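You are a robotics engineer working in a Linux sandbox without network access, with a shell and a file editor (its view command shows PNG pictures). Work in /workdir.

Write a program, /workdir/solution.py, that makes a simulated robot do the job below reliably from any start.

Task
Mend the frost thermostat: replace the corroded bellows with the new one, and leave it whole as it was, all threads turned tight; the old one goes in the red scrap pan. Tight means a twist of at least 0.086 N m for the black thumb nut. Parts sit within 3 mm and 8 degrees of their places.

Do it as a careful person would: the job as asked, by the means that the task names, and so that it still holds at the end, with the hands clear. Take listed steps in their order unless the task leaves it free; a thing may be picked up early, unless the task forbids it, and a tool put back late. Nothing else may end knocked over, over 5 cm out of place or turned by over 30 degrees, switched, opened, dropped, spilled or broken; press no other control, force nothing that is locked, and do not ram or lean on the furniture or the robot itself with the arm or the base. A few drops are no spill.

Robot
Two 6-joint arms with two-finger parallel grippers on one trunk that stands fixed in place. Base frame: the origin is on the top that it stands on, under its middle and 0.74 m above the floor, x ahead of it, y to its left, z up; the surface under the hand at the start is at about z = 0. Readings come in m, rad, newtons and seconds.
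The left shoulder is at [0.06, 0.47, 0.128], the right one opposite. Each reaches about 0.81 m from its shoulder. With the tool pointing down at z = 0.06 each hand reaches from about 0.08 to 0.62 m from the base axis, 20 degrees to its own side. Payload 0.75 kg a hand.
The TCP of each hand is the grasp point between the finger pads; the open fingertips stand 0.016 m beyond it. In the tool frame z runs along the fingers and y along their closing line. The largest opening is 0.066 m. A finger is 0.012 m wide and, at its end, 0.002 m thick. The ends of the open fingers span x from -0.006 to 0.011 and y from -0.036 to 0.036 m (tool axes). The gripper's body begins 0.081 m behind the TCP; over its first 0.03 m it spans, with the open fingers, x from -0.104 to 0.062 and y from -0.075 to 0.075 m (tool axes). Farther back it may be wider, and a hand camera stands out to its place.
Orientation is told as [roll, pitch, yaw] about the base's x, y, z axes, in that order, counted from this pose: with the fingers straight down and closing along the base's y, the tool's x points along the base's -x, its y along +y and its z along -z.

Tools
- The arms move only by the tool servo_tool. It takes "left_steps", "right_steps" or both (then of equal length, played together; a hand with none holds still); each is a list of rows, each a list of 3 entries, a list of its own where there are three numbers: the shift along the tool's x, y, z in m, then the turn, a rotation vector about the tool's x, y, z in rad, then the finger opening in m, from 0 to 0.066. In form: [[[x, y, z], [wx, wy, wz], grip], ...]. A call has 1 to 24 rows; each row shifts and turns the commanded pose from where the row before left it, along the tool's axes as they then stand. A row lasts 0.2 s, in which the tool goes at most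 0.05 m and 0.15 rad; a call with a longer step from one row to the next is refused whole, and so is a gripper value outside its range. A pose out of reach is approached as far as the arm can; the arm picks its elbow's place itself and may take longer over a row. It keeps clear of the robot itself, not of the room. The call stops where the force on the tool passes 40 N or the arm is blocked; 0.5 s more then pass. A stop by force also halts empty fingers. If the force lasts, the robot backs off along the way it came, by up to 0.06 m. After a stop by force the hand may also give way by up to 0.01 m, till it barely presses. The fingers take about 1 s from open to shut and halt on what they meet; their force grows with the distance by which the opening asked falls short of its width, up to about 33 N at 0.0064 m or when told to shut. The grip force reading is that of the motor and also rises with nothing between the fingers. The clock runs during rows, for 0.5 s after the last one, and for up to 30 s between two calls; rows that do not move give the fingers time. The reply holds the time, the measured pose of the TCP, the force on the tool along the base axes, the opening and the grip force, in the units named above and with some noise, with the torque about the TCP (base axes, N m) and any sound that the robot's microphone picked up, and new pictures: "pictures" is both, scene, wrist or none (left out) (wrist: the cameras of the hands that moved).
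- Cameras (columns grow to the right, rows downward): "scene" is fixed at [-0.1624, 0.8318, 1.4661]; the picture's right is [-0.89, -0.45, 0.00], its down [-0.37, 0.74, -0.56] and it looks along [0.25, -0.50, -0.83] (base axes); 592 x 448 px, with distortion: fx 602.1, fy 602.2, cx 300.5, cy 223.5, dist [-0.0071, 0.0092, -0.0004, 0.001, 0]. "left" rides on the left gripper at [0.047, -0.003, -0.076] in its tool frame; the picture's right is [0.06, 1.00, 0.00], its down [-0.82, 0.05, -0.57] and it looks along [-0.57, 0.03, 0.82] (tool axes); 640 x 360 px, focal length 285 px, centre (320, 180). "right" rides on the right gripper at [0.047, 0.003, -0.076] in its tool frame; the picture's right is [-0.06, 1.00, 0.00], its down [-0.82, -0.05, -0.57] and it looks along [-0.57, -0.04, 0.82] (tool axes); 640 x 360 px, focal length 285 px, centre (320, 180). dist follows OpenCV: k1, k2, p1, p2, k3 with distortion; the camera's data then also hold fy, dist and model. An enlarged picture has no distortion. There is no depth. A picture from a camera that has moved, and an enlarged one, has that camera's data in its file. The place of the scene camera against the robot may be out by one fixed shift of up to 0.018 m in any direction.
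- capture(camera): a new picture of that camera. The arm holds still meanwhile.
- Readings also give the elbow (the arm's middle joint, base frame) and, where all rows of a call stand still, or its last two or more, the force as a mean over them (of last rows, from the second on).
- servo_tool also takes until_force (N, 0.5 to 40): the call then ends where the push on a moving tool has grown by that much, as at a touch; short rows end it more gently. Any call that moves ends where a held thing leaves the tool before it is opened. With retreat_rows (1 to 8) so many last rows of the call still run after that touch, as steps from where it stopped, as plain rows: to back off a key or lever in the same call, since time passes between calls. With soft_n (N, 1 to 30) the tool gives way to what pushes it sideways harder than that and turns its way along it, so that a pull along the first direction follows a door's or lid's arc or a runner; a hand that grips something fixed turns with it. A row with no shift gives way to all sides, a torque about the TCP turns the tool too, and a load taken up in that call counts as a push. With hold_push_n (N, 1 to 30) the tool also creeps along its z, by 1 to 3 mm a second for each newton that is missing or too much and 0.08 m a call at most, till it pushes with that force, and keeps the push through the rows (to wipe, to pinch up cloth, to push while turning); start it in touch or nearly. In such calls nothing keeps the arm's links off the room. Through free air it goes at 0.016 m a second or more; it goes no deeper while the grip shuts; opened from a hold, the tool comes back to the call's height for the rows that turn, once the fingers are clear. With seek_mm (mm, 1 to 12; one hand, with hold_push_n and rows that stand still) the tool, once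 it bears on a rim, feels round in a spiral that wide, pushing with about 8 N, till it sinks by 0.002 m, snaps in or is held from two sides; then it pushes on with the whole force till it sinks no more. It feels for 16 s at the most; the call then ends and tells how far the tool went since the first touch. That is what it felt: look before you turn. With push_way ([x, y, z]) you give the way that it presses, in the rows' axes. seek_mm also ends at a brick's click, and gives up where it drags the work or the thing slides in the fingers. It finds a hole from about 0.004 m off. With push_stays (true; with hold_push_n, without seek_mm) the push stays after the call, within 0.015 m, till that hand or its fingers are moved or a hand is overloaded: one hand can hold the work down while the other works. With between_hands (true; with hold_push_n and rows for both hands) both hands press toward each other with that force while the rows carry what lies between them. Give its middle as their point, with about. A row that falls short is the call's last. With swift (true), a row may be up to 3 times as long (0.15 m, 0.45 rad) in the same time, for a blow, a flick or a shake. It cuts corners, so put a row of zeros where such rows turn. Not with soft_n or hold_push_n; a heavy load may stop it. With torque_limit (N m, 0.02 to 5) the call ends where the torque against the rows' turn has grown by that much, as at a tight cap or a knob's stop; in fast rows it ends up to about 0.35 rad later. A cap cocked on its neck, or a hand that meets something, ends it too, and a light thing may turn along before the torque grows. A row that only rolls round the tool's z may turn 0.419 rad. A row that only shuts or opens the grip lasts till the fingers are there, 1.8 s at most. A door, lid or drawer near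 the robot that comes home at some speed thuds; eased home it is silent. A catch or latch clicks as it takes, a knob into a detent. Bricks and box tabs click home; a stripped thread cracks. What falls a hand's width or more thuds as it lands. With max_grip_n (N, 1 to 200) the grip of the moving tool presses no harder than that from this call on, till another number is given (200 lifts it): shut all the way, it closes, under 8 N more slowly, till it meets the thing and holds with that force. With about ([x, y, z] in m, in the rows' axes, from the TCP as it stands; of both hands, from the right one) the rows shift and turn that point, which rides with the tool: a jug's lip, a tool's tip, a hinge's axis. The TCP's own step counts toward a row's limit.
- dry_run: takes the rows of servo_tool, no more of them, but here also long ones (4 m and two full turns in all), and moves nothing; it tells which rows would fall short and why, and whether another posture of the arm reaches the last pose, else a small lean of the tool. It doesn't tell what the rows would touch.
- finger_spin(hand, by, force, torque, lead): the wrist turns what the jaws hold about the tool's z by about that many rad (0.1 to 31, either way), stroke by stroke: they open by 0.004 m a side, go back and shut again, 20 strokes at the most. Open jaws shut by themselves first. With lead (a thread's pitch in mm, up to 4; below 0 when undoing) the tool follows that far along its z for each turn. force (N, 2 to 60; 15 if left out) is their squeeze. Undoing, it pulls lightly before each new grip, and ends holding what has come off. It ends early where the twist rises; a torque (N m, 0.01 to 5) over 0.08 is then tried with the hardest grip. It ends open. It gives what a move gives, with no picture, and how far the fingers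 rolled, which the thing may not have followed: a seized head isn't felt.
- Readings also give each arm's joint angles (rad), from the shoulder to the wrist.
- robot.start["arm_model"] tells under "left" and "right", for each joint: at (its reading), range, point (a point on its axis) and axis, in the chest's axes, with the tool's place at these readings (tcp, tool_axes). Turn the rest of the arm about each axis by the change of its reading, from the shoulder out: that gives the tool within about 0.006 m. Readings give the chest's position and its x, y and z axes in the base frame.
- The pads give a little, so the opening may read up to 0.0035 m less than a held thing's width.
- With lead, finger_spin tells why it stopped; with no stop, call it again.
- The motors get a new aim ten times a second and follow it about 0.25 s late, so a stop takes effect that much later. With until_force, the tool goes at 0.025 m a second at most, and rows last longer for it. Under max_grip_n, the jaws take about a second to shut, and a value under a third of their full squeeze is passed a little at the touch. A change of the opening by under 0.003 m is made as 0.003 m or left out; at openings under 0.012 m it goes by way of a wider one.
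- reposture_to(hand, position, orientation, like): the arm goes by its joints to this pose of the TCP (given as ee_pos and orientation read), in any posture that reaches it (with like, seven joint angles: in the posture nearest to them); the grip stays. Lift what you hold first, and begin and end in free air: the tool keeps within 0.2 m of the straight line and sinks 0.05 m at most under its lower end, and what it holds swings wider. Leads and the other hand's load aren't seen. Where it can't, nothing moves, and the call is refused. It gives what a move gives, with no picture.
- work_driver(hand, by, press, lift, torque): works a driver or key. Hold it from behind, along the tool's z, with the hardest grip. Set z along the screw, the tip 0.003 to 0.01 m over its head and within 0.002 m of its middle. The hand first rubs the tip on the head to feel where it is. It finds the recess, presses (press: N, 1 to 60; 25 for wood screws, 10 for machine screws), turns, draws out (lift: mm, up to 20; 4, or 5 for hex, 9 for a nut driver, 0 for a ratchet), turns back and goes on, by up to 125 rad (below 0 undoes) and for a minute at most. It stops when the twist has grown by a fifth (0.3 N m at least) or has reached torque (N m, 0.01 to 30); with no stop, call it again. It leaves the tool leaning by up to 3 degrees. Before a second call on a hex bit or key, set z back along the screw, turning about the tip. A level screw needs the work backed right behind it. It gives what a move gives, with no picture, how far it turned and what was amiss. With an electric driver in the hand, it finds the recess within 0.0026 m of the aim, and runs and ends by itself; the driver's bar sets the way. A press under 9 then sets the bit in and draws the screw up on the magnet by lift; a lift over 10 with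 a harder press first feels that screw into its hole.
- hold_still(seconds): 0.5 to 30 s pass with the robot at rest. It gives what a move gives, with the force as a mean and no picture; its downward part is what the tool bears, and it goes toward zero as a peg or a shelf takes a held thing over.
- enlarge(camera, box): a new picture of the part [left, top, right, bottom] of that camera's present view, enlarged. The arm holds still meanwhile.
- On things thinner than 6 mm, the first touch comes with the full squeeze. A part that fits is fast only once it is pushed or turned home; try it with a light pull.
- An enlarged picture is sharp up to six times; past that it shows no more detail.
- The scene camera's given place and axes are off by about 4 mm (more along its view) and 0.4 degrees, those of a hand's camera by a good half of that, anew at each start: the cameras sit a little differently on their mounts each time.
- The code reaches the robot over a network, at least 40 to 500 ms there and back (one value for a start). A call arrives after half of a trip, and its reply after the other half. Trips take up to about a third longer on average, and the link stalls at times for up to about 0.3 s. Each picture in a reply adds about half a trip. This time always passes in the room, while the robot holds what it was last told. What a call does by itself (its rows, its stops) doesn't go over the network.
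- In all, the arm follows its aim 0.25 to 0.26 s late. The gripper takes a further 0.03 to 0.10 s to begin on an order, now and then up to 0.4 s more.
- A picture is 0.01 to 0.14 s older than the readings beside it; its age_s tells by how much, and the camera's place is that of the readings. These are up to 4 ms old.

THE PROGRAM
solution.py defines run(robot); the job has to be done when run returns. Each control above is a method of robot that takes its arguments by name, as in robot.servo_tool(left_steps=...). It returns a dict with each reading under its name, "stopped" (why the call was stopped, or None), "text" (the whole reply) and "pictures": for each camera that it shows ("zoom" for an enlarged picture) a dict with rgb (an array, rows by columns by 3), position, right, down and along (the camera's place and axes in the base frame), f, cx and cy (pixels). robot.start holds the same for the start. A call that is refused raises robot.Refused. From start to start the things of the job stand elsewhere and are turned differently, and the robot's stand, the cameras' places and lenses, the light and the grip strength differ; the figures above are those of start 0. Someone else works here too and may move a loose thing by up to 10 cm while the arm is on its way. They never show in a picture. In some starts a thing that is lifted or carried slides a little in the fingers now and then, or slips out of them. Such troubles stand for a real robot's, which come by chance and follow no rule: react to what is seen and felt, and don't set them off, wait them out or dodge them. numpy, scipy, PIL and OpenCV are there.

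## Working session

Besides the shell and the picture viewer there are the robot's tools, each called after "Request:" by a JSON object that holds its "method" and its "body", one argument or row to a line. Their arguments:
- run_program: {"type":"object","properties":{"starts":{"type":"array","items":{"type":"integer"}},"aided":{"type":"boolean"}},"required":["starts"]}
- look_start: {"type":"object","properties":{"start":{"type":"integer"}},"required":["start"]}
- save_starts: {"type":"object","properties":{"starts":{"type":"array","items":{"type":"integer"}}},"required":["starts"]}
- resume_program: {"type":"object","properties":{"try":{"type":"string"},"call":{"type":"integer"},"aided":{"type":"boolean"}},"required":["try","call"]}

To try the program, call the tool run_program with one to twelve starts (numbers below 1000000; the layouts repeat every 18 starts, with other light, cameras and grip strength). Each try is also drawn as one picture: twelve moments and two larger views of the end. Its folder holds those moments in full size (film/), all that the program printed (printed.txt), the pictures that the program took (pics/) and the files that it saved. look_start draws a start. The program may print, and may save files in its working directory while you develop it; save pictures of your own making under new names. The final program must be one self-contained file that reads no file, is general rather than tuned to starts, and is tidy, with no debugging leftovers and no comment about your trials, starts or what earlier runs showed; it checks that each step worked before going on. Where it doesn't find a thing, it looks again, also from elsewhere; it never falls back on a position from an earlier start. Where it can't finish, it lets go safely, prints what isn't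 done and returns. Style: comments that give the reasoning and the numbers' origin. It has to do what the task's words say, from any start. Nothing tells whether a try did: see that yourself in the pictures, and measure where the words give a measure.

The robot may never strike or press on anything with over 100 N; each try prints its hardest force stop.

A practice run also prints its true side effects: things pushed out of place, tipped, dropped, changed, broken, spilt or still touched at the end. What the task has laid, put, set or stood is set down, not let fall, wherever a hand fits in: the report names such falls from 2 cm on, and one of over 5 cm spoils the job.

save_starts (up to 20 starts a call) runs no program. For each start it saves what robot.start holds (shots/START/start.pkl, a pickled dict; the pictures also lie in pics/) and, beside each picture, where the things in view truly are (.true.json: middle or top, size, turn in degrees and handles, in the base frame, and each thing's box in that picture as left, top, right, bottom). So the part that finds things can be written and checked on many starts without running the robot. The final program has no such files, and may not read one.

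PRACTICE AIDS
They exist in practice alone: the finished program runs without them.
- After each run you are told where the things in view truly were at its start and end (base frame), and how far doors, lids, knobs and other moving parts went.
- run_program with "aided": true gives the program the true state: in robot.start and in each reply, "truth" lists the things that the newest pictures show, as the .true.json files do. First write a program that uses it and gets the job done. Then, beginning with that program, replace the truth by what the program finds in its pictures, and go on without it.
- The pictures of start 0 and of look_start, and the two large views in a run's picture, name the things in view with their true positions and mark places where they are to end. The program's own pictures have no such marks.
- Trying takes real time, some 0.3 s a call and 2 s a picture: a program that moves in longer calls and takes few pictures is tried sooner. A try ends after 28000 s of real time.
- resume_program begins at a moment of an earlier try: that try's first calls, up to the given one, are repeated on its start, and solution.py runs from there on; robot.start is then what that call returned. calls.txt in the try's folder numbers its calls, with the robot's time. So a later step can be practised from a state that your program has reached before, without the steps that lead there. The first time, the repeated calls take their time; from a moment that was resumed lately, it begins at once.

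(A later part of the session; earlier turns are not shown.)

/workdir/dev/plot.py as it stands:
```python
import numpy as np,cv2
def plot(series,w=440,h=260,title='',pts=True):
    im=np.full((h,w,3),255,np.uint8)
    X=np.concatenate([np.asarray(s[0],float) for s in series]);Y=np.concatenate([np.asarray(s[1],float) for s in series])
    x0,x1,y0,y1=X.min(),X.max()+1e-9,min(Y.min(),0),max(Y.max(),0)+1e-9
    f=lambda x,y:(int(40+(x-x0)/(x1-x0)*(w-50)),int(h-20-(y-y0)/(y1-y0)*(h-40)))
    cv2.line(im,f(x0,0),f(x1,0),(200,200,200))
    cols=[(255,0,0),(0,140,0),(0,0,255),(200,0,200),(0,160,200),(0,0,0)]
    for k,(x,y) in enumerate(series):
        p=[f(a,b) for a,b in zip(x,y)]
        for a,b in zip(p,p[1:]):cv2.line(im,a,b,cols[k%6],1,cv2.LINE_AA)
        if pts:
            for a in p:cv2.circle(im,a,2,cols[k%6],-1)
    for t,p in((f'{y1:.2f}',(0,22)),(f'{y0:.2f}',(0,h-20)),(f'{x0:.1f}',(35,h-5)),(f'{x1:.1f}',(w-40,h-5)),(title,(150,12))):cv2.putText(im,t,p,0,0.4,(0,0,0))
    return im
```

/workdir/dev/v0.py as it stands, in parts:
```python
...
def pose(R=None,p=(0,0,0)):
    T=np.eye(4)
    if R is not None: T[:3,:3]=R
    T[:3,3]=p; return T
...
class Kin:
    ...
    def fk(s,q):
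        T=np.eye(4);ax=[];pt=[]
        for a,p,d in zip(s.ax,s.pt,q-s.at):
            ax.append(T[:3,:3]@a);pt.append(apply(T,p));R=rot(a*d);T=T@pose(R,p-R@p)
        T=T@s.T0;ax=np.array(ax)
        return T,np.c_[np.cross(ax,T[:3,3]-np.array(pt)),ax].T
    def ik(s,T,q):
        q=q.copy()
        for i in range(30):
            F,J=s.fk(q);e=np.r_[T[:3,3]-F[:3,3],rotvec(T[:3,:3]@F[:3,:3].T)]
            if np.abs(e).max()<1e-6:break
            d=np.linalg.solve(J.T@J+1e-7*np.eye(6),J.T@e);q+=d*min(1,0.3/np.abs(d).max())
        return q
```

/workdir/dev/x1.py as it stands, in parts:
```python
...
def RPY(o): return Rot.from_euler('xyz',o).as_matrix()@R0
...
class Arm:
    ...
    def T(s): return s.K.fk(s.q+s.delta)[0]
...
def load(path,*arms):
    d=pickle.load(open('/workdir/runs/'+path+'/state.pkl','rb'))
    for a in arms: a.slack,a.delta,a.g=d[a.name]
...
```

View /tmp/a.png

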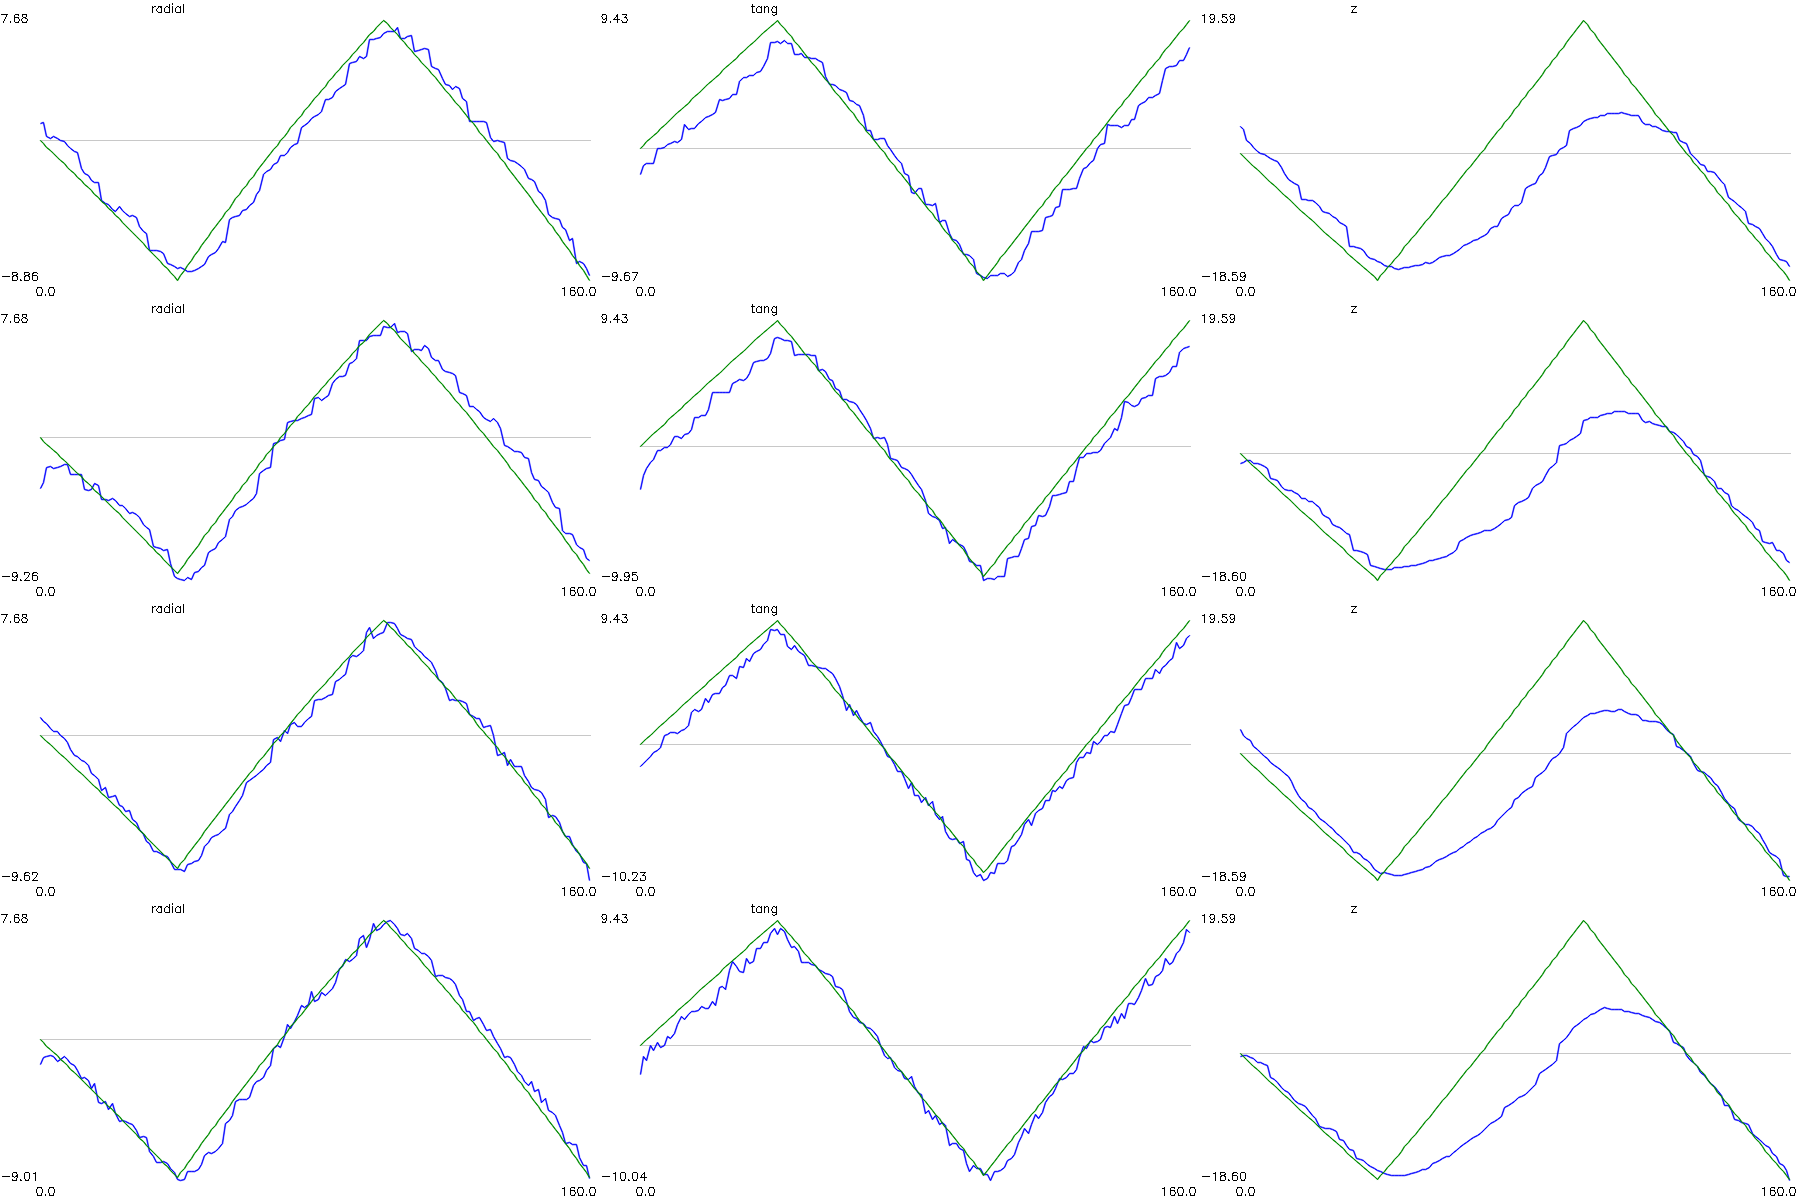

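```bash
cd /workdir; cat > /tmp/an4.py <<'EOF'
import sys;sys.path.insert(0,'dev')
exec(open('dev/v0.py').read());exec(open('dev/x1.py').read())
for run,st in (('016',13),('016',31),('017',13)):
    log,m=pickle.load(open(f'runs/{run}_start{st}/id.pkl','rb'));K=Kin(m);log=log[3:]
    Q=np.array([K.ik(pose(RPY(l['o']),l['p']),l['q']) for l in log]);Q=(Q+np.array([l['q'] for l in log]))/2
    D=np.array([l['qc'] for l in log])-Q;W=np.array([np.r_[l['F'],l['M']] for l in log]);J=K.fk(Q.mean(0))[1]
    k=np.array([l['tag'] in('wait','ramp') for l in log]);X=np.c_[D,np.ones(len(D))][k]
    A=np.linalg.lstsq(X,W[k],rcond=None)[0];print('res',(W[k]-X@A).std(0),'of',W[k].std(0))
    print((J.T@A[:6].T).round(0));print('M only');print((J[3:].T@A[:6,3:].T).round(1))
print(J)
print(m)
EOF
python3 /tmp/an4.py
```

```text
res [1.71 2.64 1.79 0.18 0.13 0.03] of [2.8  4.28 3.61 0.19 0.14 0.04]
[[ -37.   -1.   -8.  -19.   -8.   -2.]
 [ -25.  -36. -138.  -23.  -70.  -14.]
 [ -86.   77. -277.  -55. -164.  -41.]
 [ -19.    0.   -7.  -23.   -5.   -4.]
 [ -54.   71. -119.  -20.  -90.  -20.]
 [   2.    0.   -2.   -6.   -1.   -4.]]
M only
[[ -2.3   0.    1.6   6.3   0.8   3.6]
 [ -8.4  -2.    0.6   7.3 -14.9   2. ]
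 [ -8.4  -2.    0.6   7.3 -14.9   2. ]
 [ -1.1   0.2  -0.6 -10.3   0.1  -0.8]
 [ -8.4  -2.    0.6   7.3 -14.9   1.9]
 [  2.5  -0.   -1.6  -6.2  -0.7  -3.6]]
res [1.71 2.7  1.79 0.19 0.13 0.03] of [2.88 4.52 3.21 0.2  0.14 0.03]
[[ -42.   -1.   -3.  -45.   -3.    6.]
 [  -9.  -38. -130.   -3.  -80.   -0.]
 [ -76.   72. -266.  -16. -189.  -28.]
 [ -24.    1.   -2.  -35.   -4.   -2.]
 [ -49.   70. -119.   -6. -103.  -25.]
 [   0.    0.   -0.   -6.   -1.   -4.]]
M only
[[ -0.   -0.1   0.5   5.8   0.9   3.7]
 [ -1.1  -0.6  -3.4   4.6 -16.9  -7. ]
 [ -1.1  -0.6  -3.4   4.6 -16.9  -7. ]
 [ -2.1   0.7   1.1  -8.9  -1.5  -3.4]
 [ -1.1  -0.6  -3.4   4.5 -16.9  -7. ]
 [  0.1   0.1  -0.5  -5.8  -0.7  -3.6]]
res [1.85 2.82 1.82 0.19 0.11 0.02] of [2.66 4.02 3.19 0.2  0.12 0.03]
[[ -53.    2.   -8.  -32.  -10.   27.]
 [ -47.  -48. -119.  -53. -102.  -26.]
 [-123.   52. -244. -169. -239.  -95.]
 [ -22.   -0.   -3.   -5.   -8.    3.]
 [ -80.   64. -110.  -62. -110.  -38.]
 [   2.   -0.    1.    3.   -0.   -3.]]
M only
[[ -2.2   0.4  -0.5  -3.    0.1   2.5]
 [-22.9   2.4  -4.3  33.    3.2  17.3]
 [-22.9   2.4  -4.3  33.    3.2  17.3]
 [  4.5  -1.    2.1  10.7  -1.3  -8.5]
 [-22.8   2.4  -4.3  33.    3.2  17.3]
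 [  2.4  -0.4   0.5   2.5  -0.1  -2.6]]
[[-0.32  0.01 -0.14 -0.16 -0.11  0.  ]
 [ 0.21  0.02 -0.22  0.11 -0.17 -0.  ]
 [ 0.   -0.38 -0.29 -0.    0.    0.  ]
 [ 0.   -0.84 -0.84  0.53 -0.84  0.  ]
 [ 0.    0.54  0.54  0.82  0.54 -0.02]
 [ 1.    0.    0.   -0.22 -0.01 -1.  ]]
{'at': [0.27698, -0.13823, 0.0, 1.50587, -0.00262, 1.78373, 0.27227], 'range': [[-3.05433, 3.05433], [-1.81514, 1.22173], [0.0, 0.0], [0.03491, 3.10669], [-3.05433, 3.05433], [-1.8326, 2.19911], [-3.05433, 3.05433]], 'point': [[0.06, -0.47, -0.048], [0.06, -0.47, 0.0], [0.06, -0.47, 0.0], [0.077, -0.4652, 0.3054], [0.2654, -0.4116, 0.3457], [0.3596, -0.3848, 0.3659], [0.3587, -0.3853, 0.2611]], 'axis': [[0.0, 0.0, 1.0], [-0.2735, 0.9619, 0.0], [0.0, 0.0, 0.0], [-0.2735, 0.9619, 0.0], [0.9421, 0.2679, 0.2016], [-0.273, 0.962, -0.0026], [-0.0089, -0.0052, -0.9999]], 'slides': [False, False, False, False, False, False, False], 'tcp': [0.3579, -0.3858, 0.1661], 'tool_axes': [[-1.0, -0.0035, 0.0081], [-0.0035, 1.0, -0.0052], [-0.0081, -0.0052, -1.0]]}
```

```bash
cd /workdir
cat > src/00_geometry.py <<'EOF'
import cv2
import numpy as np
from scipy.spatial.transform import Rotation

MM = 0.001
DEG = np.pi / 180


# ---------------------------------------------------------------- poses (4 x 4, metres)

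def pose(R=None, p=(0, 0, 0)):
    T = np.eye(4)
    if R is not None:
        T[:3, :3] = R
    T[:3, 3] = p
    return T


def inv(T):
    return pose(T[:3, :3].T, -T[:3, :3].T @ T[:3, 3])


def rot(v):
    return cv2.Rodrigues(np.asarray(v, float))[0]


def rotvec(R):
    return Rotation.from_matrix(R).as_rotvec()


def apply(T, points):
    return np.asarray(points) @ T[:3, :3].T + T[:3, 3]


def flat(x, y, yaw=0.0, z=0.0):
    """The pose of something that stands upright."""
    return pose(rot([0, 0, yaw]), (x, y, z))


def shift(x=0.0, y=0.0, z=0.0):
    """A shift given in millimetres."""
    return pose(None, (x * MM, y * MM, z * MM))


def yaw_of(T):
    return np.arctan2(T[1, 0], T[0, 0])


def wrap(angle, period=2 * np.pi):
    return (angle + period / 2) % period - period / 2


def gap(A, B):
    """The shift and the turn (base axes) that lead from pose A to pose B."""
    return np.r_[B[:3, 3] - A[:3, 3], rotvec(B[:3, :3] @ A[:3, :3].T)]


def moved(T, step):
    return pose(rot(step[3:]) @ T[:3, :3], T[:3, 3] + step[:3])


def norm(v):
    return float(np.linalg.norm(v))


class Trouble(Exception):
    """A step did not work, and trying again did not help."""
EOF
cat > src/10_arm.py <<'EOF'


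# ---------------------------------------------------------------- the arms

FINGERS_DOWN = np.diag([-1.0, 1.0, -1.0])
JOINTS = [0, 1, 3, 4, 5, 6]          # the third of the seven listed joints does not move
OPEN = 0.066
# A joint is a spring towards its aim. It slips once it lags by more than BAND, and creeps inside
# that band with the time constant CREEP. All three were measured with slow ramps and steps.
STIFFNESS = np.array([43.0, 125.0, 270.0, 15.0, 37.0, 10.0])            # N m / rad
BAND = np.array([0.25, 1.08, 0.57, 0.18, 0.43, 0.35]) * DEG
CREEP = np.array([13.0, 28.0, 8.5, 30.0, 18.0, 12.0])                   # s
SAG = np.array([0.0, -0.5, 0.0, 0.0, 0.0, 0.0]) * DEG                    # aim - angle of a joint at ease
ROW = 0.2                                                               # s


class Kinematics:
    def __init__(self, model, chest):
        self.at = np.array(model["at"])[JOINTS]
        self.limits = np.array(model["range"])[JOINTS]
        self.points = apply(chest, np.array(model["point"])[JOINTS])
        axes = np.array(model["axis"])[JOINTS] @ chest[:3, :3].T
        self.axes = axes / np.linalg.norm(axes, axis=1)[:, None]
        self.tool = chest @ pose(Rotation.from_matrix(np.array(model["tool_axes"]).T).as_matrix(), model["tcp"])

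    def chain(self, q):
        """The tool's pose, and a point on each joint's axis with that axis."""
        R, p, points, axes = np.eye(3), np.zeros(3), [], []
        for axis, point, turn in zip(self.axes, self.points, q - self.at):
            here = R @ point + p
            points.append(here)
            axes.append(R @ axis)
            R = R @ rot(axis * turn)
            p = here - R @ point
        return pose(R, p) @ self.tool, np.array(points), np.array(axes)

    def forward(self, q):
        return self.chain(q)[0]

    def jacobian(self, q):
        T, points, axes = self.chain(q)
        return T, np.c_[np.cross(axes, T[:3, 3] - points), axes].T

    def inverse(self, T, q):
        for _ in range(30):
            now, J = self.jacobian(q)
            error = gap(now, T)
            if np.abs(error).max() < 1e-6:
                break
            step = np.linalg.solve(J.T @ J + 1e-7 * np.eye(6), J.T @ error)
            q = q + step * min(1.0, 0.3 / (np.abs(step).max() + 1e-12))
        return q


class Arm:
    """One arm: steers the soft, sticky joints to where the hand should truly be."""

    def __init__(self, robot, name, start, model):
        self.robot, self.name, self.other = robot, name, None
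        self.kin = Kinematics(model, pose(np.array(start["chest axes"]).T, start["chest position"]))
        self.offset = np.zeros(6)        # true joint angles minus the read ones, learnt from the pictures
        self.opening = OPEN
        self.read(start)
        self.aim = self.q + SAG
        self.forget_ease()

    def forget_ease(self):
        self.ease, self.ease_doubt = SAG.copy(), np.full(6, (0.5 * DEG) ** 2)

    def read(self, reply):
        name = self.name
        told = pose(Rotation.from_euler("xyz", reply[name + "_orientation"]).as_matrix() @ FINGERS_DOWN,
                    reply[name + "_ee_pos"])
        # Angles are told in steps of 0.1 degrees, the place in steps of 0.1 mm: weigh them so.
        q = np.array(reply[name + "_joint angles"])[JOINTS]
        T, J = self.kin.jacobian(q)
        weight = np.r_[np.full(3, 1 / 0.04e-3), np.full(3, 1 / (0.035 * DEG))]
        A = J * weight[:, None]
        self.q = q + np.linalg.solve(A.T @ A + np.eye(6) / (0.04 * DEG) ** 2, A.T @ (weight * gap(T, told)))
        self.time = reply["t"]
        self.width = reply[name + "_gripper_width"]
        self.force = np.array(reply[name + "_contact_force"])
        self.torque = np.array(reply[name + "_torque"])

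    @property
    def T(self):
        """The true pose of the hand, as far as it is known."""
        return self.kin.forward(self.q + self.offset)

    def angles_for(self, T, near=None):
        return self.kin.inverse(T, (self.q if near is None else near) + self.offset) - self.offset

    def send(self, aims, openings=None, free=True, **options):
        """Play one row for each set of joint aims. In free air, learn from the outcome where the joints are at ease."""
        openings = [self.opening] * len(aims) if openings is None else openings
        for first in range(0, len(aims), 24):
            part = aims[first:first + 24]
            poses = [self.kin.forward(q) for q in [self.aim] + part]
            steps = [inv(A) @ B for A, B in zip(poses, poses[1:])]
            rows = [[D[:3, 3].tolist(), rotvec(D[:3, :3]).tolist(), float(opening)]
                    for D, opening in zip(steps, openings[first:])]
            q, aim, time = self.q, self.aim, self.time
            reply = self.robot.servo_tool(**{self.name + "_steps": rows}, **options)
            self.opening = rows[-1][2]
            self.read(reply)
            self.other.read(reply)
            if reply["stopped"]:
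                self.aim = self.q + self.ease
                break
            self.aim = part[-1]
            if free:
                self.learn_ease(q, [aim] + part, self.time - time)
        return reply

    def learn_ease(self, q, aims, duration):
        def outcome(ease):
            angle = q
            spans = [max(duration - ROW * len(aims) - 0.1, 0.0)] + [ROW] * (len(aims) - 2) + [0.5]
            for aim, span in zip(aims, spans):
                lag = np.clip(aim - ease - angle, -BAND, BAND)
                angle = aim - ease - lag * np.exp(-span / CREEP)
            return angle
        probe = np.sqrt(self.ease_doubt)
        slope = (outcome(self.ease + probe) - outcome(self.ease - probe)) / (2 * probe)
        self.ease_doubt = self.ease_doubt + (0.02 * DEG) ** 2 + min(0.3 * norm(self.q - q), 0.2) * (1.0 * DEG) ** 2
        noise = (0.04 * DEG) ** 2 + (0.12 * DEG * slope) ** 2
        gain = self.ease_doubt * slope / (self.ease_doubt * slope ** 2 + noise)
        self.ease = self.ease + gain * (self.q - outcome(self.ease))
        self.ease_doubt = self.ease_doubt * (1 - gain * slope)

    def stride(self, target, speed=0.1, dwell=3, **options):
        """One call that takes the joints to these angles and leaves them at ease there."""
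        change = target - self.q
        step = gap(self.kin.forward(self.q), self.kin.forward(target))
        count = int(np.ceil(max(norm(step[:3]) / (speed * ROW), norm(step[3:]) / 0.12, 1e-3)))
        # Lead by the friction band for a real move; a tiny one is left to the creep, which cannot overshoot.
        lead = np.sign(change) * np.minimum(np.abs(change) * 3.0, 0.85 * BAND)
        aims = [self.q + self.ease + lead] * int(count > 1)
        aims += [self.q + change * (k + 1) / count + self.ease + lead for k in range(count)]
        return self.send(aims + aims[-1:] * dwell + [target + self.ease], **options)

    def settle(self, T, within=0.4, tries=8, **options):
        """Bring the hand to pose T, to within so many mm sideways."""
        errors = []
        for _ in range(tries):
            error = gap(self.T, T)
            errors.append(round(norm(error[:2]) / MM, 1))
            if norm(error[:2]) < within * MM and abs(error[2]) < 2 * within * MM and norm(error[3:]) < 1.0 * DEG:
                break
            turn = norm(error[3:])
            if turn < 1.0 * DEG:      # a slight lean does no harm, and chasing it would shake the tip
                error[3:] *= max(0.0, 1 - 0.3 * DEG / (turn + 1e-9))
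            self.stride(self.angles_for(moved(self.T, error)), **options)
        return errors
EOF
cat > dev/i3.py <<'EOF'

np.set_printoptions(precision=2,suppress=True,linewidth=200)
def run(robot):
    A=[Arm(robot,n,robot.start,robot.start['arm_model'][n]) for n in ('right','left')];A[0].other=A[1];A[1].other=A[0]
    rng=np.random.default_rng(0)
    for a,sg in zip(A,(-1,1)):
        for k in range(12):
            if k%3==0: T=pose(rot([0,0,rng.uniform(-1,1)])@FINGERS_DOWN,(rng.uniform(.15,.3),sg*rng.uniform(.12,.25),.17))
            elif k%3==1: T=shift(0,0,-10)@T
            else: T=shift(0,0,-3)@T
            e=a.settle(T,within=.3,tries=10);E=gap(a.T,T);a.read(robot.hold_still(seconds=3))
            print(a.name,k,e,E[:3]/MM,'drift',(E-gap(a.T,T))[:3]/MM,'ease',a.ease/DEG,'F',a.force)
EOF
cat src/00_geometry.py src/10_arm.py dev/i3.py > solution.py
```

```text
(no output)
```

Request:
{"method": "run_program", "body": {
  "starts": [13,19],
  "aided": true
}}

```text
start 13: the program ran to its end; ended at 394 s after 195 calls; force stops 0; side effects: none; picture: runs/018_start13/film.png
truly, at the start (base frame, m): thermostat wall plate middle [0.26, -0.099, 0.025], turned -76.0 degrees; new bellows middle [0.159, 0.18, 0.015], turned -76.0 degrees; vented cover middle [0.26, -0.099, 0.034], turned -76.0 degrees; temperature knob middle [0.262, -0.107, 0.067], turned -76.0 degrees; red scrap pan top [0.24, -0.32, 0.004], turned -90.0 degrees; scrap pan middle [0.24, -0.32, 0.015], turned -90.0 degrees; leaflet middle [0.477, -0.041, 0.133], turned -85.0 degrees
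truly, at the end (base frame, m): thermostat wall plate middle [0.26, -0.099, 0.025], turned -76.0 degrees; new bellows middle [0.159, 0.18, 0.015], turned -76.0 degrees; vented cover middle [0.26, -0.099, 0.034], turned -76.0 degrees; temperature knob middle [0.262, -0.107, 0.067], turned -76.0 degrees; red scrap pan top [0.24, -0.32, 0.004], turned -90.0 degrees; spares tray middle [0.159, 0.18, 0.012], turned -76.0 degrees; leaflet middle [0.477, -0.041, 0.133], turned -85.0 degrees; scrap pan middle [0.24, -0.32, 0.015], turned -90.0 degrees
0.08] F [ 0.3  0.8 -0.1]
right 8 [0.3, 0.5, 0.6, 0.5, 1.1, 0.5, 0.2, 0.2, 0.2, 0.5] [-0.37 -0.76 -0.8 ] drift [-0.01  0.    0.1 ] ease [-0.09 -0.88  0.13  0.27 -0.1  -0.18] F [-0.2  0.5 -1.4]
right 9 [70.7, 0.2, 0.5, 1.5, 0.3, 1.2, 1.6, 0.7, 0.5, 1.1] [ 0.08  0.92 -1.41] drift [-0.2   0.78 -0.3 ] ease [-0.21 -1.17  0.13  0.43 -0.15 -0.24] F [1.9 5.  1.5]
right 10 [0.3, 0.6, 0.7, 0.4, 0.3, 0.5, 0.2] [ 0.18 -0.07 -0.41] drift [-0.21 -0.12 -0.11] ease [-0.07 -1.07  0.28  0.3  -0.16 -0.04] F [0.3 1.6 0.8]
right 11 [0.4, 1.8, 0.1, 0.7, 0.5, 0.6, 0.3] [0.09 0.25 0.3 ] drift [0.2  0.31 0.5 ] ease [-0.08 -1.11  0.05  0.36 -0.15 -0.06] F [-0.2 -0.8 -1.3]
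left 0 [350.9, 2.6, 1.4, 1.4, 1.2, 0.7, 1.2, 0.3] [ 0.14 -0.24 -0.41] drift [ 0.1  -0.01  0.2 ] ease [-0.01 -0.81 -0.18  0.29  0.02 -0.24] F [ 0.7 -1.8 -1. ]
left 1 [0.2, 0.7, 0.6, 1.0, 0.3] [-0.26  0.04 -0.41] drift [-0.09 -0.2   0.39] ease [-0.07 -0.84 -0.23  0.4   0.07 -0.23] F [ 0.1 -0.2 -1.7]
left 2 [0.3, 0.6, 0.7, 0.8, 0.5, 0.3, 0.5, 1.0, 1.0, 0.7] [-0.36  0.46 -0.61] drift [0.1  0.01 0.2 ] ease [ 0.05 -0.74 -0.25  0.38  0.08 -0.  ] F [ 0.7 -0.6 -2.3]
left 3 [126.3, 0.7, 1.8, 0.4, 1.0, 0.3, 0.6, 0.7, 0.6, 0.4] [ 0.18  0.2  -0.89] drift [-0.01  0.3   0.12] ease [-0.14 -0.82 -0.08  0.42 -0.04 -0.2 ] F [-0.1 -0.5 -1. ]
left 4 [0.2, 0.4, 0.6, 0.2] [ 0.18 -0.   -0.31] drift [ 0.1  -0.21  0.29] ease [-0.19 -0.91 -0.15  0.47 -0.11 -0.2 ] F [ 0.7 -0.1  0.5]
left 5 [0.2, 0.8, 0.9, 0.2, 0.2, 0.6, 0.1, 0.4, 1.3, 0.8] [-0.22  0.29 -0.69] drift [-0.19  0.29 -0.09] ease [-0.17 -0.77 -0.16  0.48  0.17 -0.32] F [ 1.5 -1.8  0. ]
left 6 [93.9, 1.8, 0.5, 0.4, 0.3, 0.2] [ 0.1   0.17 -0.2 ] drift [-0.1   0.2  -0.01] ease [-0.19 -0.83 -0.15  0.43 -0.07 -0.33] F [ 0.  -0.4 -1. ]
left 7 [0.2, 0.5, 1.4, 1.6, 1.1, 0.7, 1.2, 1.4, 1.5, 0.4] [-0.  -0.  -0.6] drift [-0.   -0.28  0.41] ease [-0.09 -0.96 -0.33  0.32 -0.05 -0.23] F [-0.3  0.2  0. ]
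left 8 [0.3, 1.4, 1.3, 1.5, 0.7, 0.5, 0.4, 0.3, 0.3] [-0.3 -0.   0.2] drift [-0.19  0.22 -0.01] ease [-0.16 -0.93 -0.21  0.35 -0.02 -0.3 ] F [ 2.4 -3.5  0.1]
left 9 [88.4, 0.8, 0.3] [ 0.1  -0.26 -0.11] drift [ 0.2  -0.39  0.49] ease [-0.13 -0.81 -0.32  0.35 -0.19 -0.29] F [ 0.9 -1.4  0.5]
left 10 [0.2, 1.3, 0.4, 0.4, 0.3, 0.2] [ 0.1   0.22 -0.31] drift [-0.    0.    0.19] ease [-0.24 -0.81 -0.21  0.38 -0.02 -0.46] F [ 1.7 -1.3  0. ]
left 11 [0.2, 1.1, 1.1, 1.9, 0.9, 1.1, 0.5, 0.7, 0.3, 0.1] [-0.21 -0.06 -0.79] drift [-0.11  0.12 -0.19] ease [-0.21 -0.63 -0.26  0.35  0.05 -0.42] F [ 1.5 -1.   0.5]

start 19: the program crashed; ended at 201 s after 113 calls; force stops 0; side effects: none; picture: runs/018_start19/film.png
truly, at the start (base frame, m): thermostat wall plate middle [0.259, -0.13, 0.025], turned -57.0 degrees; new bellows middle [0.159, 0.094, 0.015], turned -69.0 degrees; vented cover middle [0.259, -0.13, 0.034], turned -57.0 degrees; temperature knob middle [0.263, -0.136, 0.067], turned -57.0 degrees; red scrap pan top [0.29, -0.32, 0.004], turned -90.0 degrees; spares tray middle [0.159, 0.094, 0.012], turned -69.0 degrees; scrap pan middle [0.29, -0.32, 0.015], turned -90.0 degrees; leaflet middle [0.656, 0.024, 0.133], turned -97.0 degrees
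truly, at the end (base frame, m): thermostat wall plate middle [0.259, -0.13, 0.025], turned -57.0 degrees; new bellows middle [0.159, 0.094, 0.015], turned -69.0 degrees; vented cover middle [0.259, -0.13, 0.034], turned -57.0 degrees; temperature knob middle [0.263, -0.136, 0.067], turned -57.0 degrees; spares tray middle [0.159, 0.094, 0.012], turned -69.0 degrees; scrap pan middle [0.29, -0.32, 0.015], turned -90.0 degrees; leaflet middle [0.656, 0.024, 0.133], turned -97.0 degrees
02 -10.38   0.92   0.15 -25.59] F [-3.6 -4.9 -2. ]
right 4 [0.3, 1.8, 1.3, 0.5, 1.8, 3.2, 1.8, 1.0, 1.2, 1.3] [-0.22  0.04  0.81] drift [-0.   -0.    0.19] ease [  8.65   9.86 -10.27   1.35   0.12 -26.06] F [ 0.3  0.6 -2.2]
right 5 [0.2, 0.9, 1.1, 1.5, 0.5, 0.1] [-0.11 -0.07 -0.19] drift [-0.1  -0.01  0.3 ] ease [  8.83   9.89 -10.39   1.39   0.17 -25.87] F [-0.2 -1.1 -1.1]
right 6 [49.5, 18.9, 9.4, 3.7, 1.8, 1.3, 0.8, 0.2, 0.7, 1.1] [-0.18 -1.07 -0.6 ] drift [-0.11 -0.39 -0.3 ] ease [  9.08   6.02  -6.45   1.53   0.11 -25.48] F [1.4 2.2 1.8]
right 7 [0.7, 3.0, 0.3] [-0.27 -0.06  0.  ] drift [0.09 0.12 0.3 ] ease [  9.5    5.85  -6.73   1.24   0.05 -25.29] F [ 0.5  0.2 -1. ]
right 8 [0.4, 1.5, 0.8, 0.4, 0.6, 0.1] [ 0.    0.12 -0.39] drift [-0.11  0.08  0.09] ease [  9.26   5.92  -6.61   1.44   0.04 -25.68] F [ 2.7  3.7 -0.1]
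right 9 [71.6, 26.1, 19.0, 15.9, 11.8, 11.2, 9.3, 9.2, 9.1, 9.0] [-8.12  0.75 -5.2 ] drift [-0.69 -0.6  -0.71] ease [ 17.42   4.09  -0.76   2.91  -0.24 -27.14] F [ 18.5 -20.8   8.5]
right 10 [7.5, 7.5, 7.4, 7.3, 7.3, 7.2, 7.0, 7.0, 6.9, 6.9] [ -6.63   1.96 -13.69] drift [-0.2  -0.18 -0.19] ease [ 19.47   5.08   2.99   2.29  -3.52 -29.58] F [ 16.5 -22.7   6.8]
right 11 [6.8, 6.8, 6.8, 6.7, 6.7, 6.7, 6.7, 6.6, 6.6, 6.6] [ -6.31   2.15 -16.29] drift [-0.1  0.  -0.1] ease [ 21.25   5.89   6.78   1.69  -7.25 -31.57] F [ 15.8 -23.4   6.6]
Traceback (most recent call last):
  File "solution.py", line 232, in run
    e=a.settle(T,within=.3,tries=10);E=gap(a.T,T);a.read(robot.hold_still(seconds=3))
  File "solution.py", line 220, in settle
    self.stride(self.angles_for(moved(self.T, error)), **options)
    ~~~~~~~~~~~^^^^^^^^^^^^^^^^^^^^^^^^^^^^^^^^^^^^^^^^^^^^^^^^^^
  File "solution.py", line 207, in stride
    return self.send(aims + aims[-1:] * dwell + [target + self.ease], **options)
           ~~~~~~~~~^^^^^^^^^^^^^^^^^^^^^^^^^^^^^^^^^^^^^^^^^^^^^^^^^^^^^^^^^^^^
  File "solution.py", line 170, in send
    reply = self.robot.servo_tool(**{self.name + "_steps": rows}, **options)
Refused: row 1 steps farther than a row can; nothing moved
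```

```bash
cd /workdir; cat runs/018_*/printed.txt
```

```text
right 0 [309.7, 1.0, 0.6, 0.3] [-0.12 -0.24  0.59] drift [ 0.21 -0.1   0.3 ] ease [-0.06 -0.94 -0.42  0.23  0.18 -0.13] F [1.4 4.3 0.1]
right 1 [0.4, 0.5, 0.2, 1.2, 0.9, 0.2] [-0.23  0.05 -0.5 ] drift [ 0.1  -0.22 -0.1 ] ease [-0.06 -0.81 -0.13  0.33 -0.03 -0.05] F [0.8 1.3 1.1]
right 2 [0.4, 1.3, 1.6, 1.1, 0.4, 0.4, 0.2, 0.5, 0.8, 0.3] [-0.14 -0.22  0.3 ] drift [-0.1  -0.49 -0.2 ] ease [-0.13 -1.06 -0.01  0.39  0.01 -0.44] F [ 0.6  3.2 -1.5]
right 3 [139.4, 0.2, 0.5, 0.6, 0.2] [-0.22 -0.06  0.1 ] drift [-0.1  -0.1  -0.19] ease [-0.14 -0.87  0.11  0.29 -0.18 -0.07] F [2.7 2.9 0.6]
right 4 [0.1, 0.7, 0.8, 0.3, 0.3, 0.3, 0.4, 0.5, 0.4, 0.3] [-0.2  -0.16 -0.59] drift [-0.2  -0.    0.01] ease [-0.08 -0.79  0.12  0.2  -0.11 -0.19] F [ 1.1  0.3 -0.4]
right 5 [0.2, 0.3, 0.5, 0.4, 0.1, 0.5, 0.3, 0.0, 0.3, 0.0] [-0.01  0.04 -0.5 ] drift [ 0.   -0.    0.19] ease [-0.14 -0.86  0.13  0.33 -0.07 -0.29] F [ 0.7  0.4 -0.9]
right 6 [49.6, 0.7, 2.7, 1.8, 1.0, 1.9, 1.5, 1.3, 1.3, 1.3] [-0.27  0.43 -0.5 ] drift [-0.1  -0.2   0.09] ease [-0.13 -0.94  0.09  0.31 -0.03 -0.05] F [ 0.6  1.1 -1.8]
right 7 [0.6, 0.3, 0.3, 0.4, 0.3, 0.3, 0.2] [-0.18  0.12 -0.5 ] drift [ 0.  -0.1  0. ] ease [-0.07 -0.99  0.2   0.24 -0.21  0.08] F [ 0.3  0.8 -0.1]
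right 8 [0.3, 0.5, 0.6, 0.5, 1.1, 0.5, 0.2, 0.2, 0.2, 0.5] [-0.37 -0.76 -0.8 ] drift [-0.01  0.    0.1 ] ease [-0.09 -0.88  0.13  0.27 -0.1  -0.18] F [-0.2  0.5 -1.4]
right 9 [70.7, 0.2, 0.5, 1.5, 0.3, 1.2, 1.6, 0.7, 0.5, 1.1] [ 0.08  0.92 -1.41] drift [-0.2   0.78 -0.3 ] ease [-0.21 -1.17  0.13  0.43 -0.15 -0.24] F [1.9 5.  1.5]
right 10 [0.3, 0.6, 0.7, 0.4, 0.3, 0.5, 0.2] [ 0.18 -0.07 -0.41] drift [-0.21 -0.12 -0.11] ease [-0.07 -1.07  0.28  0.3  -0.16 -0.04] F [0.3 1.6 0.8]
right 11 [0.4, 1.8, 0.1, 0.7, 0.5, 0.6, 0.3] [0.09 0.25 0.3 ] drift [0.2  0.31 0.5 ] ease [-0.08 -1.11  0.05  0.36 -0.15 -0.06] F [-0.2 -0.8 -1.3]
left 0 [350.9, 2.6, 1.4, 1.4, 1.2, 0.7, 1.2, 0.3] [ 0.14 -0.24 -0.41] drift [ 0.1  -0.01  0.2 ] ease [-0.01 -0.81 -0.18  0.29  0.02 -0.24] F [ 0.7 -1.8 -1. ]
left 1 [0.2, 0.7, 0.6, 1.0, 0.3] [-0.26  0.04 -0.41] drift [-0.09 -0.2   0.39] ease [-0.07 -0.84 -0.23  0.4   0.07 -0.23] F [ 0.1 -0.2 -1.7]
left 2 [0.3, 0.6, 0.7, 0.8, 0.5, 0.3, 0.5, 1.0, 1.0, 0.7] [-0.36  0.46 -0.61] drift [0.1  0.01 0.2 ] ease [ 0.05 -0.74 -0.25  0.38  0.08 -0.  ] F [ 0.7 -0.6 -2.3]
left 3 [126.3, 0.7, 1.8, 0.4, 1.0, 0.3, 0.6, 0.7, 0.6, 0.4] [ 0.18  0.2  -0.89] drift [-0.01  0.3   0.12] ease [-0.14 -0.82 -0.08  0.42 -0.04 -0.2 ] F [-0.1 -0.5 -1. ]
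left 4 [0.2, 0.4, 0.6, 0.2] [ 0.18 -0.   -0.31] drift [ 0.1  -0.21  0.29] ease [-0.19 -0.91 -0.15  0.47 -0.11 -0.2 ] F [ 0.7 -0.1  0.5]
left 5 [0.2, 0.8, 0.9, 0.2, 0.2, 0.6, 0.1, 0.4, 1.3, 0.8] [-0.22  0.29 -0.69] drift [-0.19  0.29 -0.09] ease [-0.17 -0.77 -0.16  0.48  0.17 -0.32] F [ 1.5 -1.8  0. ]
left 6 [93.9, 1.8, 0.5, 0.4, 0.3, 0.2] [ 0.1   0.17 -0.2 ] drift [-0.1   0.2  -0.01] ease [-0.19 -0.83 -0.15  0.43 -0.07 -0.33] F [ 0.  -0.4 -1. ]
left 7 [0.2, 0.5, 1.4, 1.6, 1.1, 0.7, 1.2, 1.4, 1.5, 0.4] [-0.  -0.  -0.6] drift [-0.   -0.28  0.41] ease [-0.09 -0.96 -0.33  0.32 -0.05 -0.23] F [-0.3  0.2  0. ]
left 8 [0.3, 1.4, 1.3, 1.5, 0.7, 0.5, 0.4, 0.3, 0.3] [-0.3 -0.   0.2] drift [-0.19  0.22 -0.01] ease [-0.16 -0.93 -0.21  0.35 -0.02 -0.3 ] F [ 2.4 -3.5  0.1]
left 9 [88.4, 0.8, 0.3] [ 0.1  -0.26 -0.11] drift [ 0.2  -0.39  0.49] ease [-0.13 -0.81 -0.32  0.35 -0.19 -0.29] F [ 0.9 -1.4  0.5]
left 10 [0.2, 1.3, 0.4, 0.4, 0.3, 0.2] [ 0.1   0.22 -0.31] drift [-0.    0.    0.19] ease [-0.24 -0.81 -0.21  0.38 -0.02 -0.46] F [ 1.7 -1.3  0. ]
left 11 [0.2, 1.1, 1.1, 1.9, 0.9, 1.1, 0.5, 0.7, 0.3, 0.1] [-0.21 -0.06 -0.79] drift [-0.11  0.12 -0.19] ease [-0.21 -0.63 -0.26  0.35  0.05 -0.42] F [ 1.5 -1.   0.5]
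right 0 [262.3, 12.3, 11.2, 10.1, 9.6, 9.8, 9.1, 8.8, 8.7, 8.7] [-7.93  3.17  0.91] drift [0.1  0.1  0.21] ease [  4.84  -0.79   0.68   0.76  -0.94 -13.96] F [  2.2 -11.6  -3.2]
right 1 [8.6, 8.6, 8.0, 7.5, 8.6, 7.1, 7.1, 7.2, 7.4, 7.4] [-6.34  2.68 -1.19] drift [ 0.01  0.41 -0.2 ] ease [  7.82  -0.9    1.29   1.35  -1.38 -22.21] F [ 3.2 -6.6  1.3]
right 2 [6.7, 7.8, 7.4, 7.3, 7.4, 7.0, 6.9, 6.5, 6.9, 7.0] [-6.83 -0.04 -1.69] drift [-0.   -0.01  0.11] ease [ 10.1   -1.13   2.34   1.7   -1.63 -28.49] F [  3.1 -11.3   1.5]
right 3 [135.8, 62.0, 39.1, 13.2, 8.5, 8.7, 6.6, 3.7, 0.2] [-0.    0.24 -0.29] drift [0.22 0.41 0.49] ease [  8.91  10.02 -10.38   0.92   0.15 -25.59] F [-3.6 -4.9 -2. ]
right 4 [0.3, 1.8, 1.3, 0.5, 1.8, 3.2, 1.8, 1.0, 1.2, 1.3] [-0.22  0.04  0.81] drift [-0.   -0.    0.19] ease [  8.65   9.86 -10.27   1.35   0.12 -26.06] F [ 0.3  0.6 -2.2]
right 5 [0.2, 0.9, 1.1, 1.5, 0.5, 0.1] [-0.11 -0.07 -0.19] drift [-0.1  -0.01  0.3 ] ease [  8.83   9.89 -10.39   1.39   0.17 -25.87] F [-0.2 -1.1 -1.1]
right 6 [49.5, 18.9, 9.4, 3.7, 1.8, 1.3, 0.8, 0.2, 0.7, 1.1] [-0.18 -1.07 -0.6 ] drift [-0.11 -0.39 -0.3 ] ease [  9.08   6.02  -6.45   1.53   0.11 -25.48] F [1.4 2.2 1.8]
right 7 [0.7, 3.0, 0.3] [-0.27 -0.06  0.  ] drift [0.09 0.12 0.3 ] ease [  9.5    5.85  -6.73   1.24   0.05 -25.29] F [ 0.5  0.2 -1. ]
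right 8 [0.4, 1.5, 0.8, 0.4, 0.6, 0.1] [ 0.    0.12 -0.39] drift [-0.11  0.08  0.09] ease [  9.26   5.92  -6.61   1.44   0.04 -25.68] F [ 2.7  3.7 -0.1]
right 9 [71.6, 26.1, 19.0, 15.9, 11.8, 11.2, 9.3, 9.2, 9.1, 9.0] [-8.12  0.75 -5.2 ] drift [-0.69 -0.6  -0.71] ease [ 17.42   4.09  -0.76   2.91  -0.24 -27.14] F [ 18.5 -20.8   8.5]
right 10 [7.5, 7.5, 7.4, 7.3, 7.3, 7.2, 7.0, 7.0, 6.9, 6.9] [ -6.63   1.96 -13.69] drift [-0.2  -0.18 -0.19] ease [ 19.47   5.08   2.99   2.29  -3.52 -29.58] F [ 16.5 -22.7   6.8]
right 11 [6.8, 6.8, 6.8, 6.7, 6.7, 6.7, 6.7, 6.6, 6.6, 6.6] [ -6.31   2.15 -16.29] drift [-0.1  0.  -0.1] ease [ 21.25   5.89   6.78   1.69  -7.25 -31.57] F [ 15.8 -23.4   6.6]
Traceback (most recent call last):
  File "solution.py", line 232, in run
    e=a.settle(T,within=.3,tries=10);E=gap(a.T,T);a.read(robot.hold_still(seconds=3))
  File "solution.py", line 220, in settle
    self.stride(self.angles_for(moved(self.T, error)), **options)
    ~~~~~~~~~~~^^^^^^^^^^^^^^^^^^^^^^^^^^^^^^^^^^^^^^^^^^^^^^^^^^
  File "solution.py", line 207, in stride
    return self.send(aims + aims[-1:] * dwell + [target + self.ease], **options)
           ~~~~~~~~~^^^^^^^^^^^^^^^^^^^^^^^^^^^^^^^^^^^^^^^^^^^^^^^^^^^^^^^^^^^^
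  File "solution.py", line 170, in send
    reply = self.robot.servo_tool(**{self.name + "_steps": rows}, **options)
Refused: row 1 steps farther than a row can; nothing moved
```

```bash
cd /workdir; cat > dev/i4.py <<'EOF'

import pickle
np.set_printoptions(precision=2,suppress=True,linewidth=200)
def run(robot):
    A=[Arm(robot,n,robot.start,robot.start['arm_model'][n]) for n in ('right','left')];A[0].other=A[1];A[1].other=A[0]
    a=A[0];T=pose(FINGERS_DOWN,(.42,-.47,.12));a.settle(T,tries=4);a.read(robot.hold_still(seconds=20));log=[]
    def row(d,w=(0,0,0),n=1,tag=''):
        r=robot.servo_tool(right_steps=[[(FINGERS_DOWN@d*MM/n).tolist(),(FINGERS_DOWN@w*DEG/n).tolist(),OPEN]]*n+[[[0,0,0],[0,0,0],OPEN]]*3)
        log.append((tag,d,w,r['right_ee_pos'],r['right_orientation'],r['right_contact_force'],r['right_torque']))
    for ax in range(3):
        e=np.eye(3)[ax]
        for s in [.1]*15+[-.1]*30+[.1]*15: row(e*s,tag=f'ramp{ax}')
    for k in range(30): row(np.array([0,0,3.])*(1 if k%2 else -1),n=1+k//10,tag='zalt')
    for k in range(20): row(np.zeros(3),np.array([0,0,2.])*(1 if k%2 else -1),tag='ralt')
    for s in [.05]*15+[-.05]*30+[.05]*15: row(np.zeros(3),np.array([0,s,0]),tag='pitch')
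    pickle.dump(log,open('id.pkl','wb'))
EOF
cat src/00_geometry.py src/10_arm.py dev/i4.py > solution.py
cat > /tmp/an5.py <<'EOF'
import sys,pickle,numpy as np,cv2;sys.path.insert(0,'dev')
from plot import plot
log=pickle.load(open('runs/019_start13/id.pkl','rb'));rows=[]
P0=np.array(log[0][3])
for tag in ('ramp0','ramp1','ramp2','zalt','ralt','pitch'):
    L=[l for l in log if l[0]==tag];k=np.arange(len(L));P=(np.array([l[3] for l in L])-L[0][3])*1000;F=np.array([l[5] for l in L]);O=np.degrees([l[4] for l in L]);M=np.array([l[6] for l in L])
    rows.append(np.hstack([plot([(k,X[:,j]) for j in range(3)],w=450,h=220,title=tag+n,pts=False) for X,n in ((P,' pos'),(F,' F'),(O-O[0],' ori'),(M,' M'))]))
cv2.imwrite('/tmp/a.png',np.vstack(rows))
EOF
```

```text
(no output)
```

Request:
{"method": "run_program", "body": {
  "starts": [13],
  "aided": true
}}

```text
start 13: the program ran to its end; ended at 466 s after 295 calls; force stops 0; side effects: none; picture: runs/019_start13/film.png
truly, at the start (base frame, m): thermostat wall plate middle [0.26, -0.099, 0.025], turned -76.0 degrees; new bellows middle [0.159, 0.18, 0.015], turned -76.0 degrees; vented cover middle [0.26, -0.099, 0.034], turned -76.0 degrees; temperature knob middle [0.262, -0.107, 0.067], turned -76.0 degrees; red scrap pan top [0.24, -0.32, 0.004], turned -90.0 degrees; scrap pan middle [0.24, -0.32, 0.015], turned -90.0 degrees; leaflet middle [0.477, -0.041, 0.133], turned -85.0 degrees
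truly, at the end (base frame, m): thermostat wall plate middle [0.26, -0.099, 0.025], turned -76.0 degrees; new bellows middle [0.159, 0.18, 0.015], turned -76.0 degrees; vented cover middle [0.26, -0.099, 0.034], turned -76.0 degrees; temperature knob middle [0.262, -0.107, 0.067], turned -76.0 degrees; red scrap pan top [0.24, -0.32, 0.004], turned -90.0 degrees; scrap pan middle [0.24, -0.32, 0.015], turned -90.0 degrees; leaflet middle [0.477, -0.041, 0.133], turned -85.0 degrees
```

```bash
cd /workdir; python3 /tmp/an5.py
```

```text
(no output)
```

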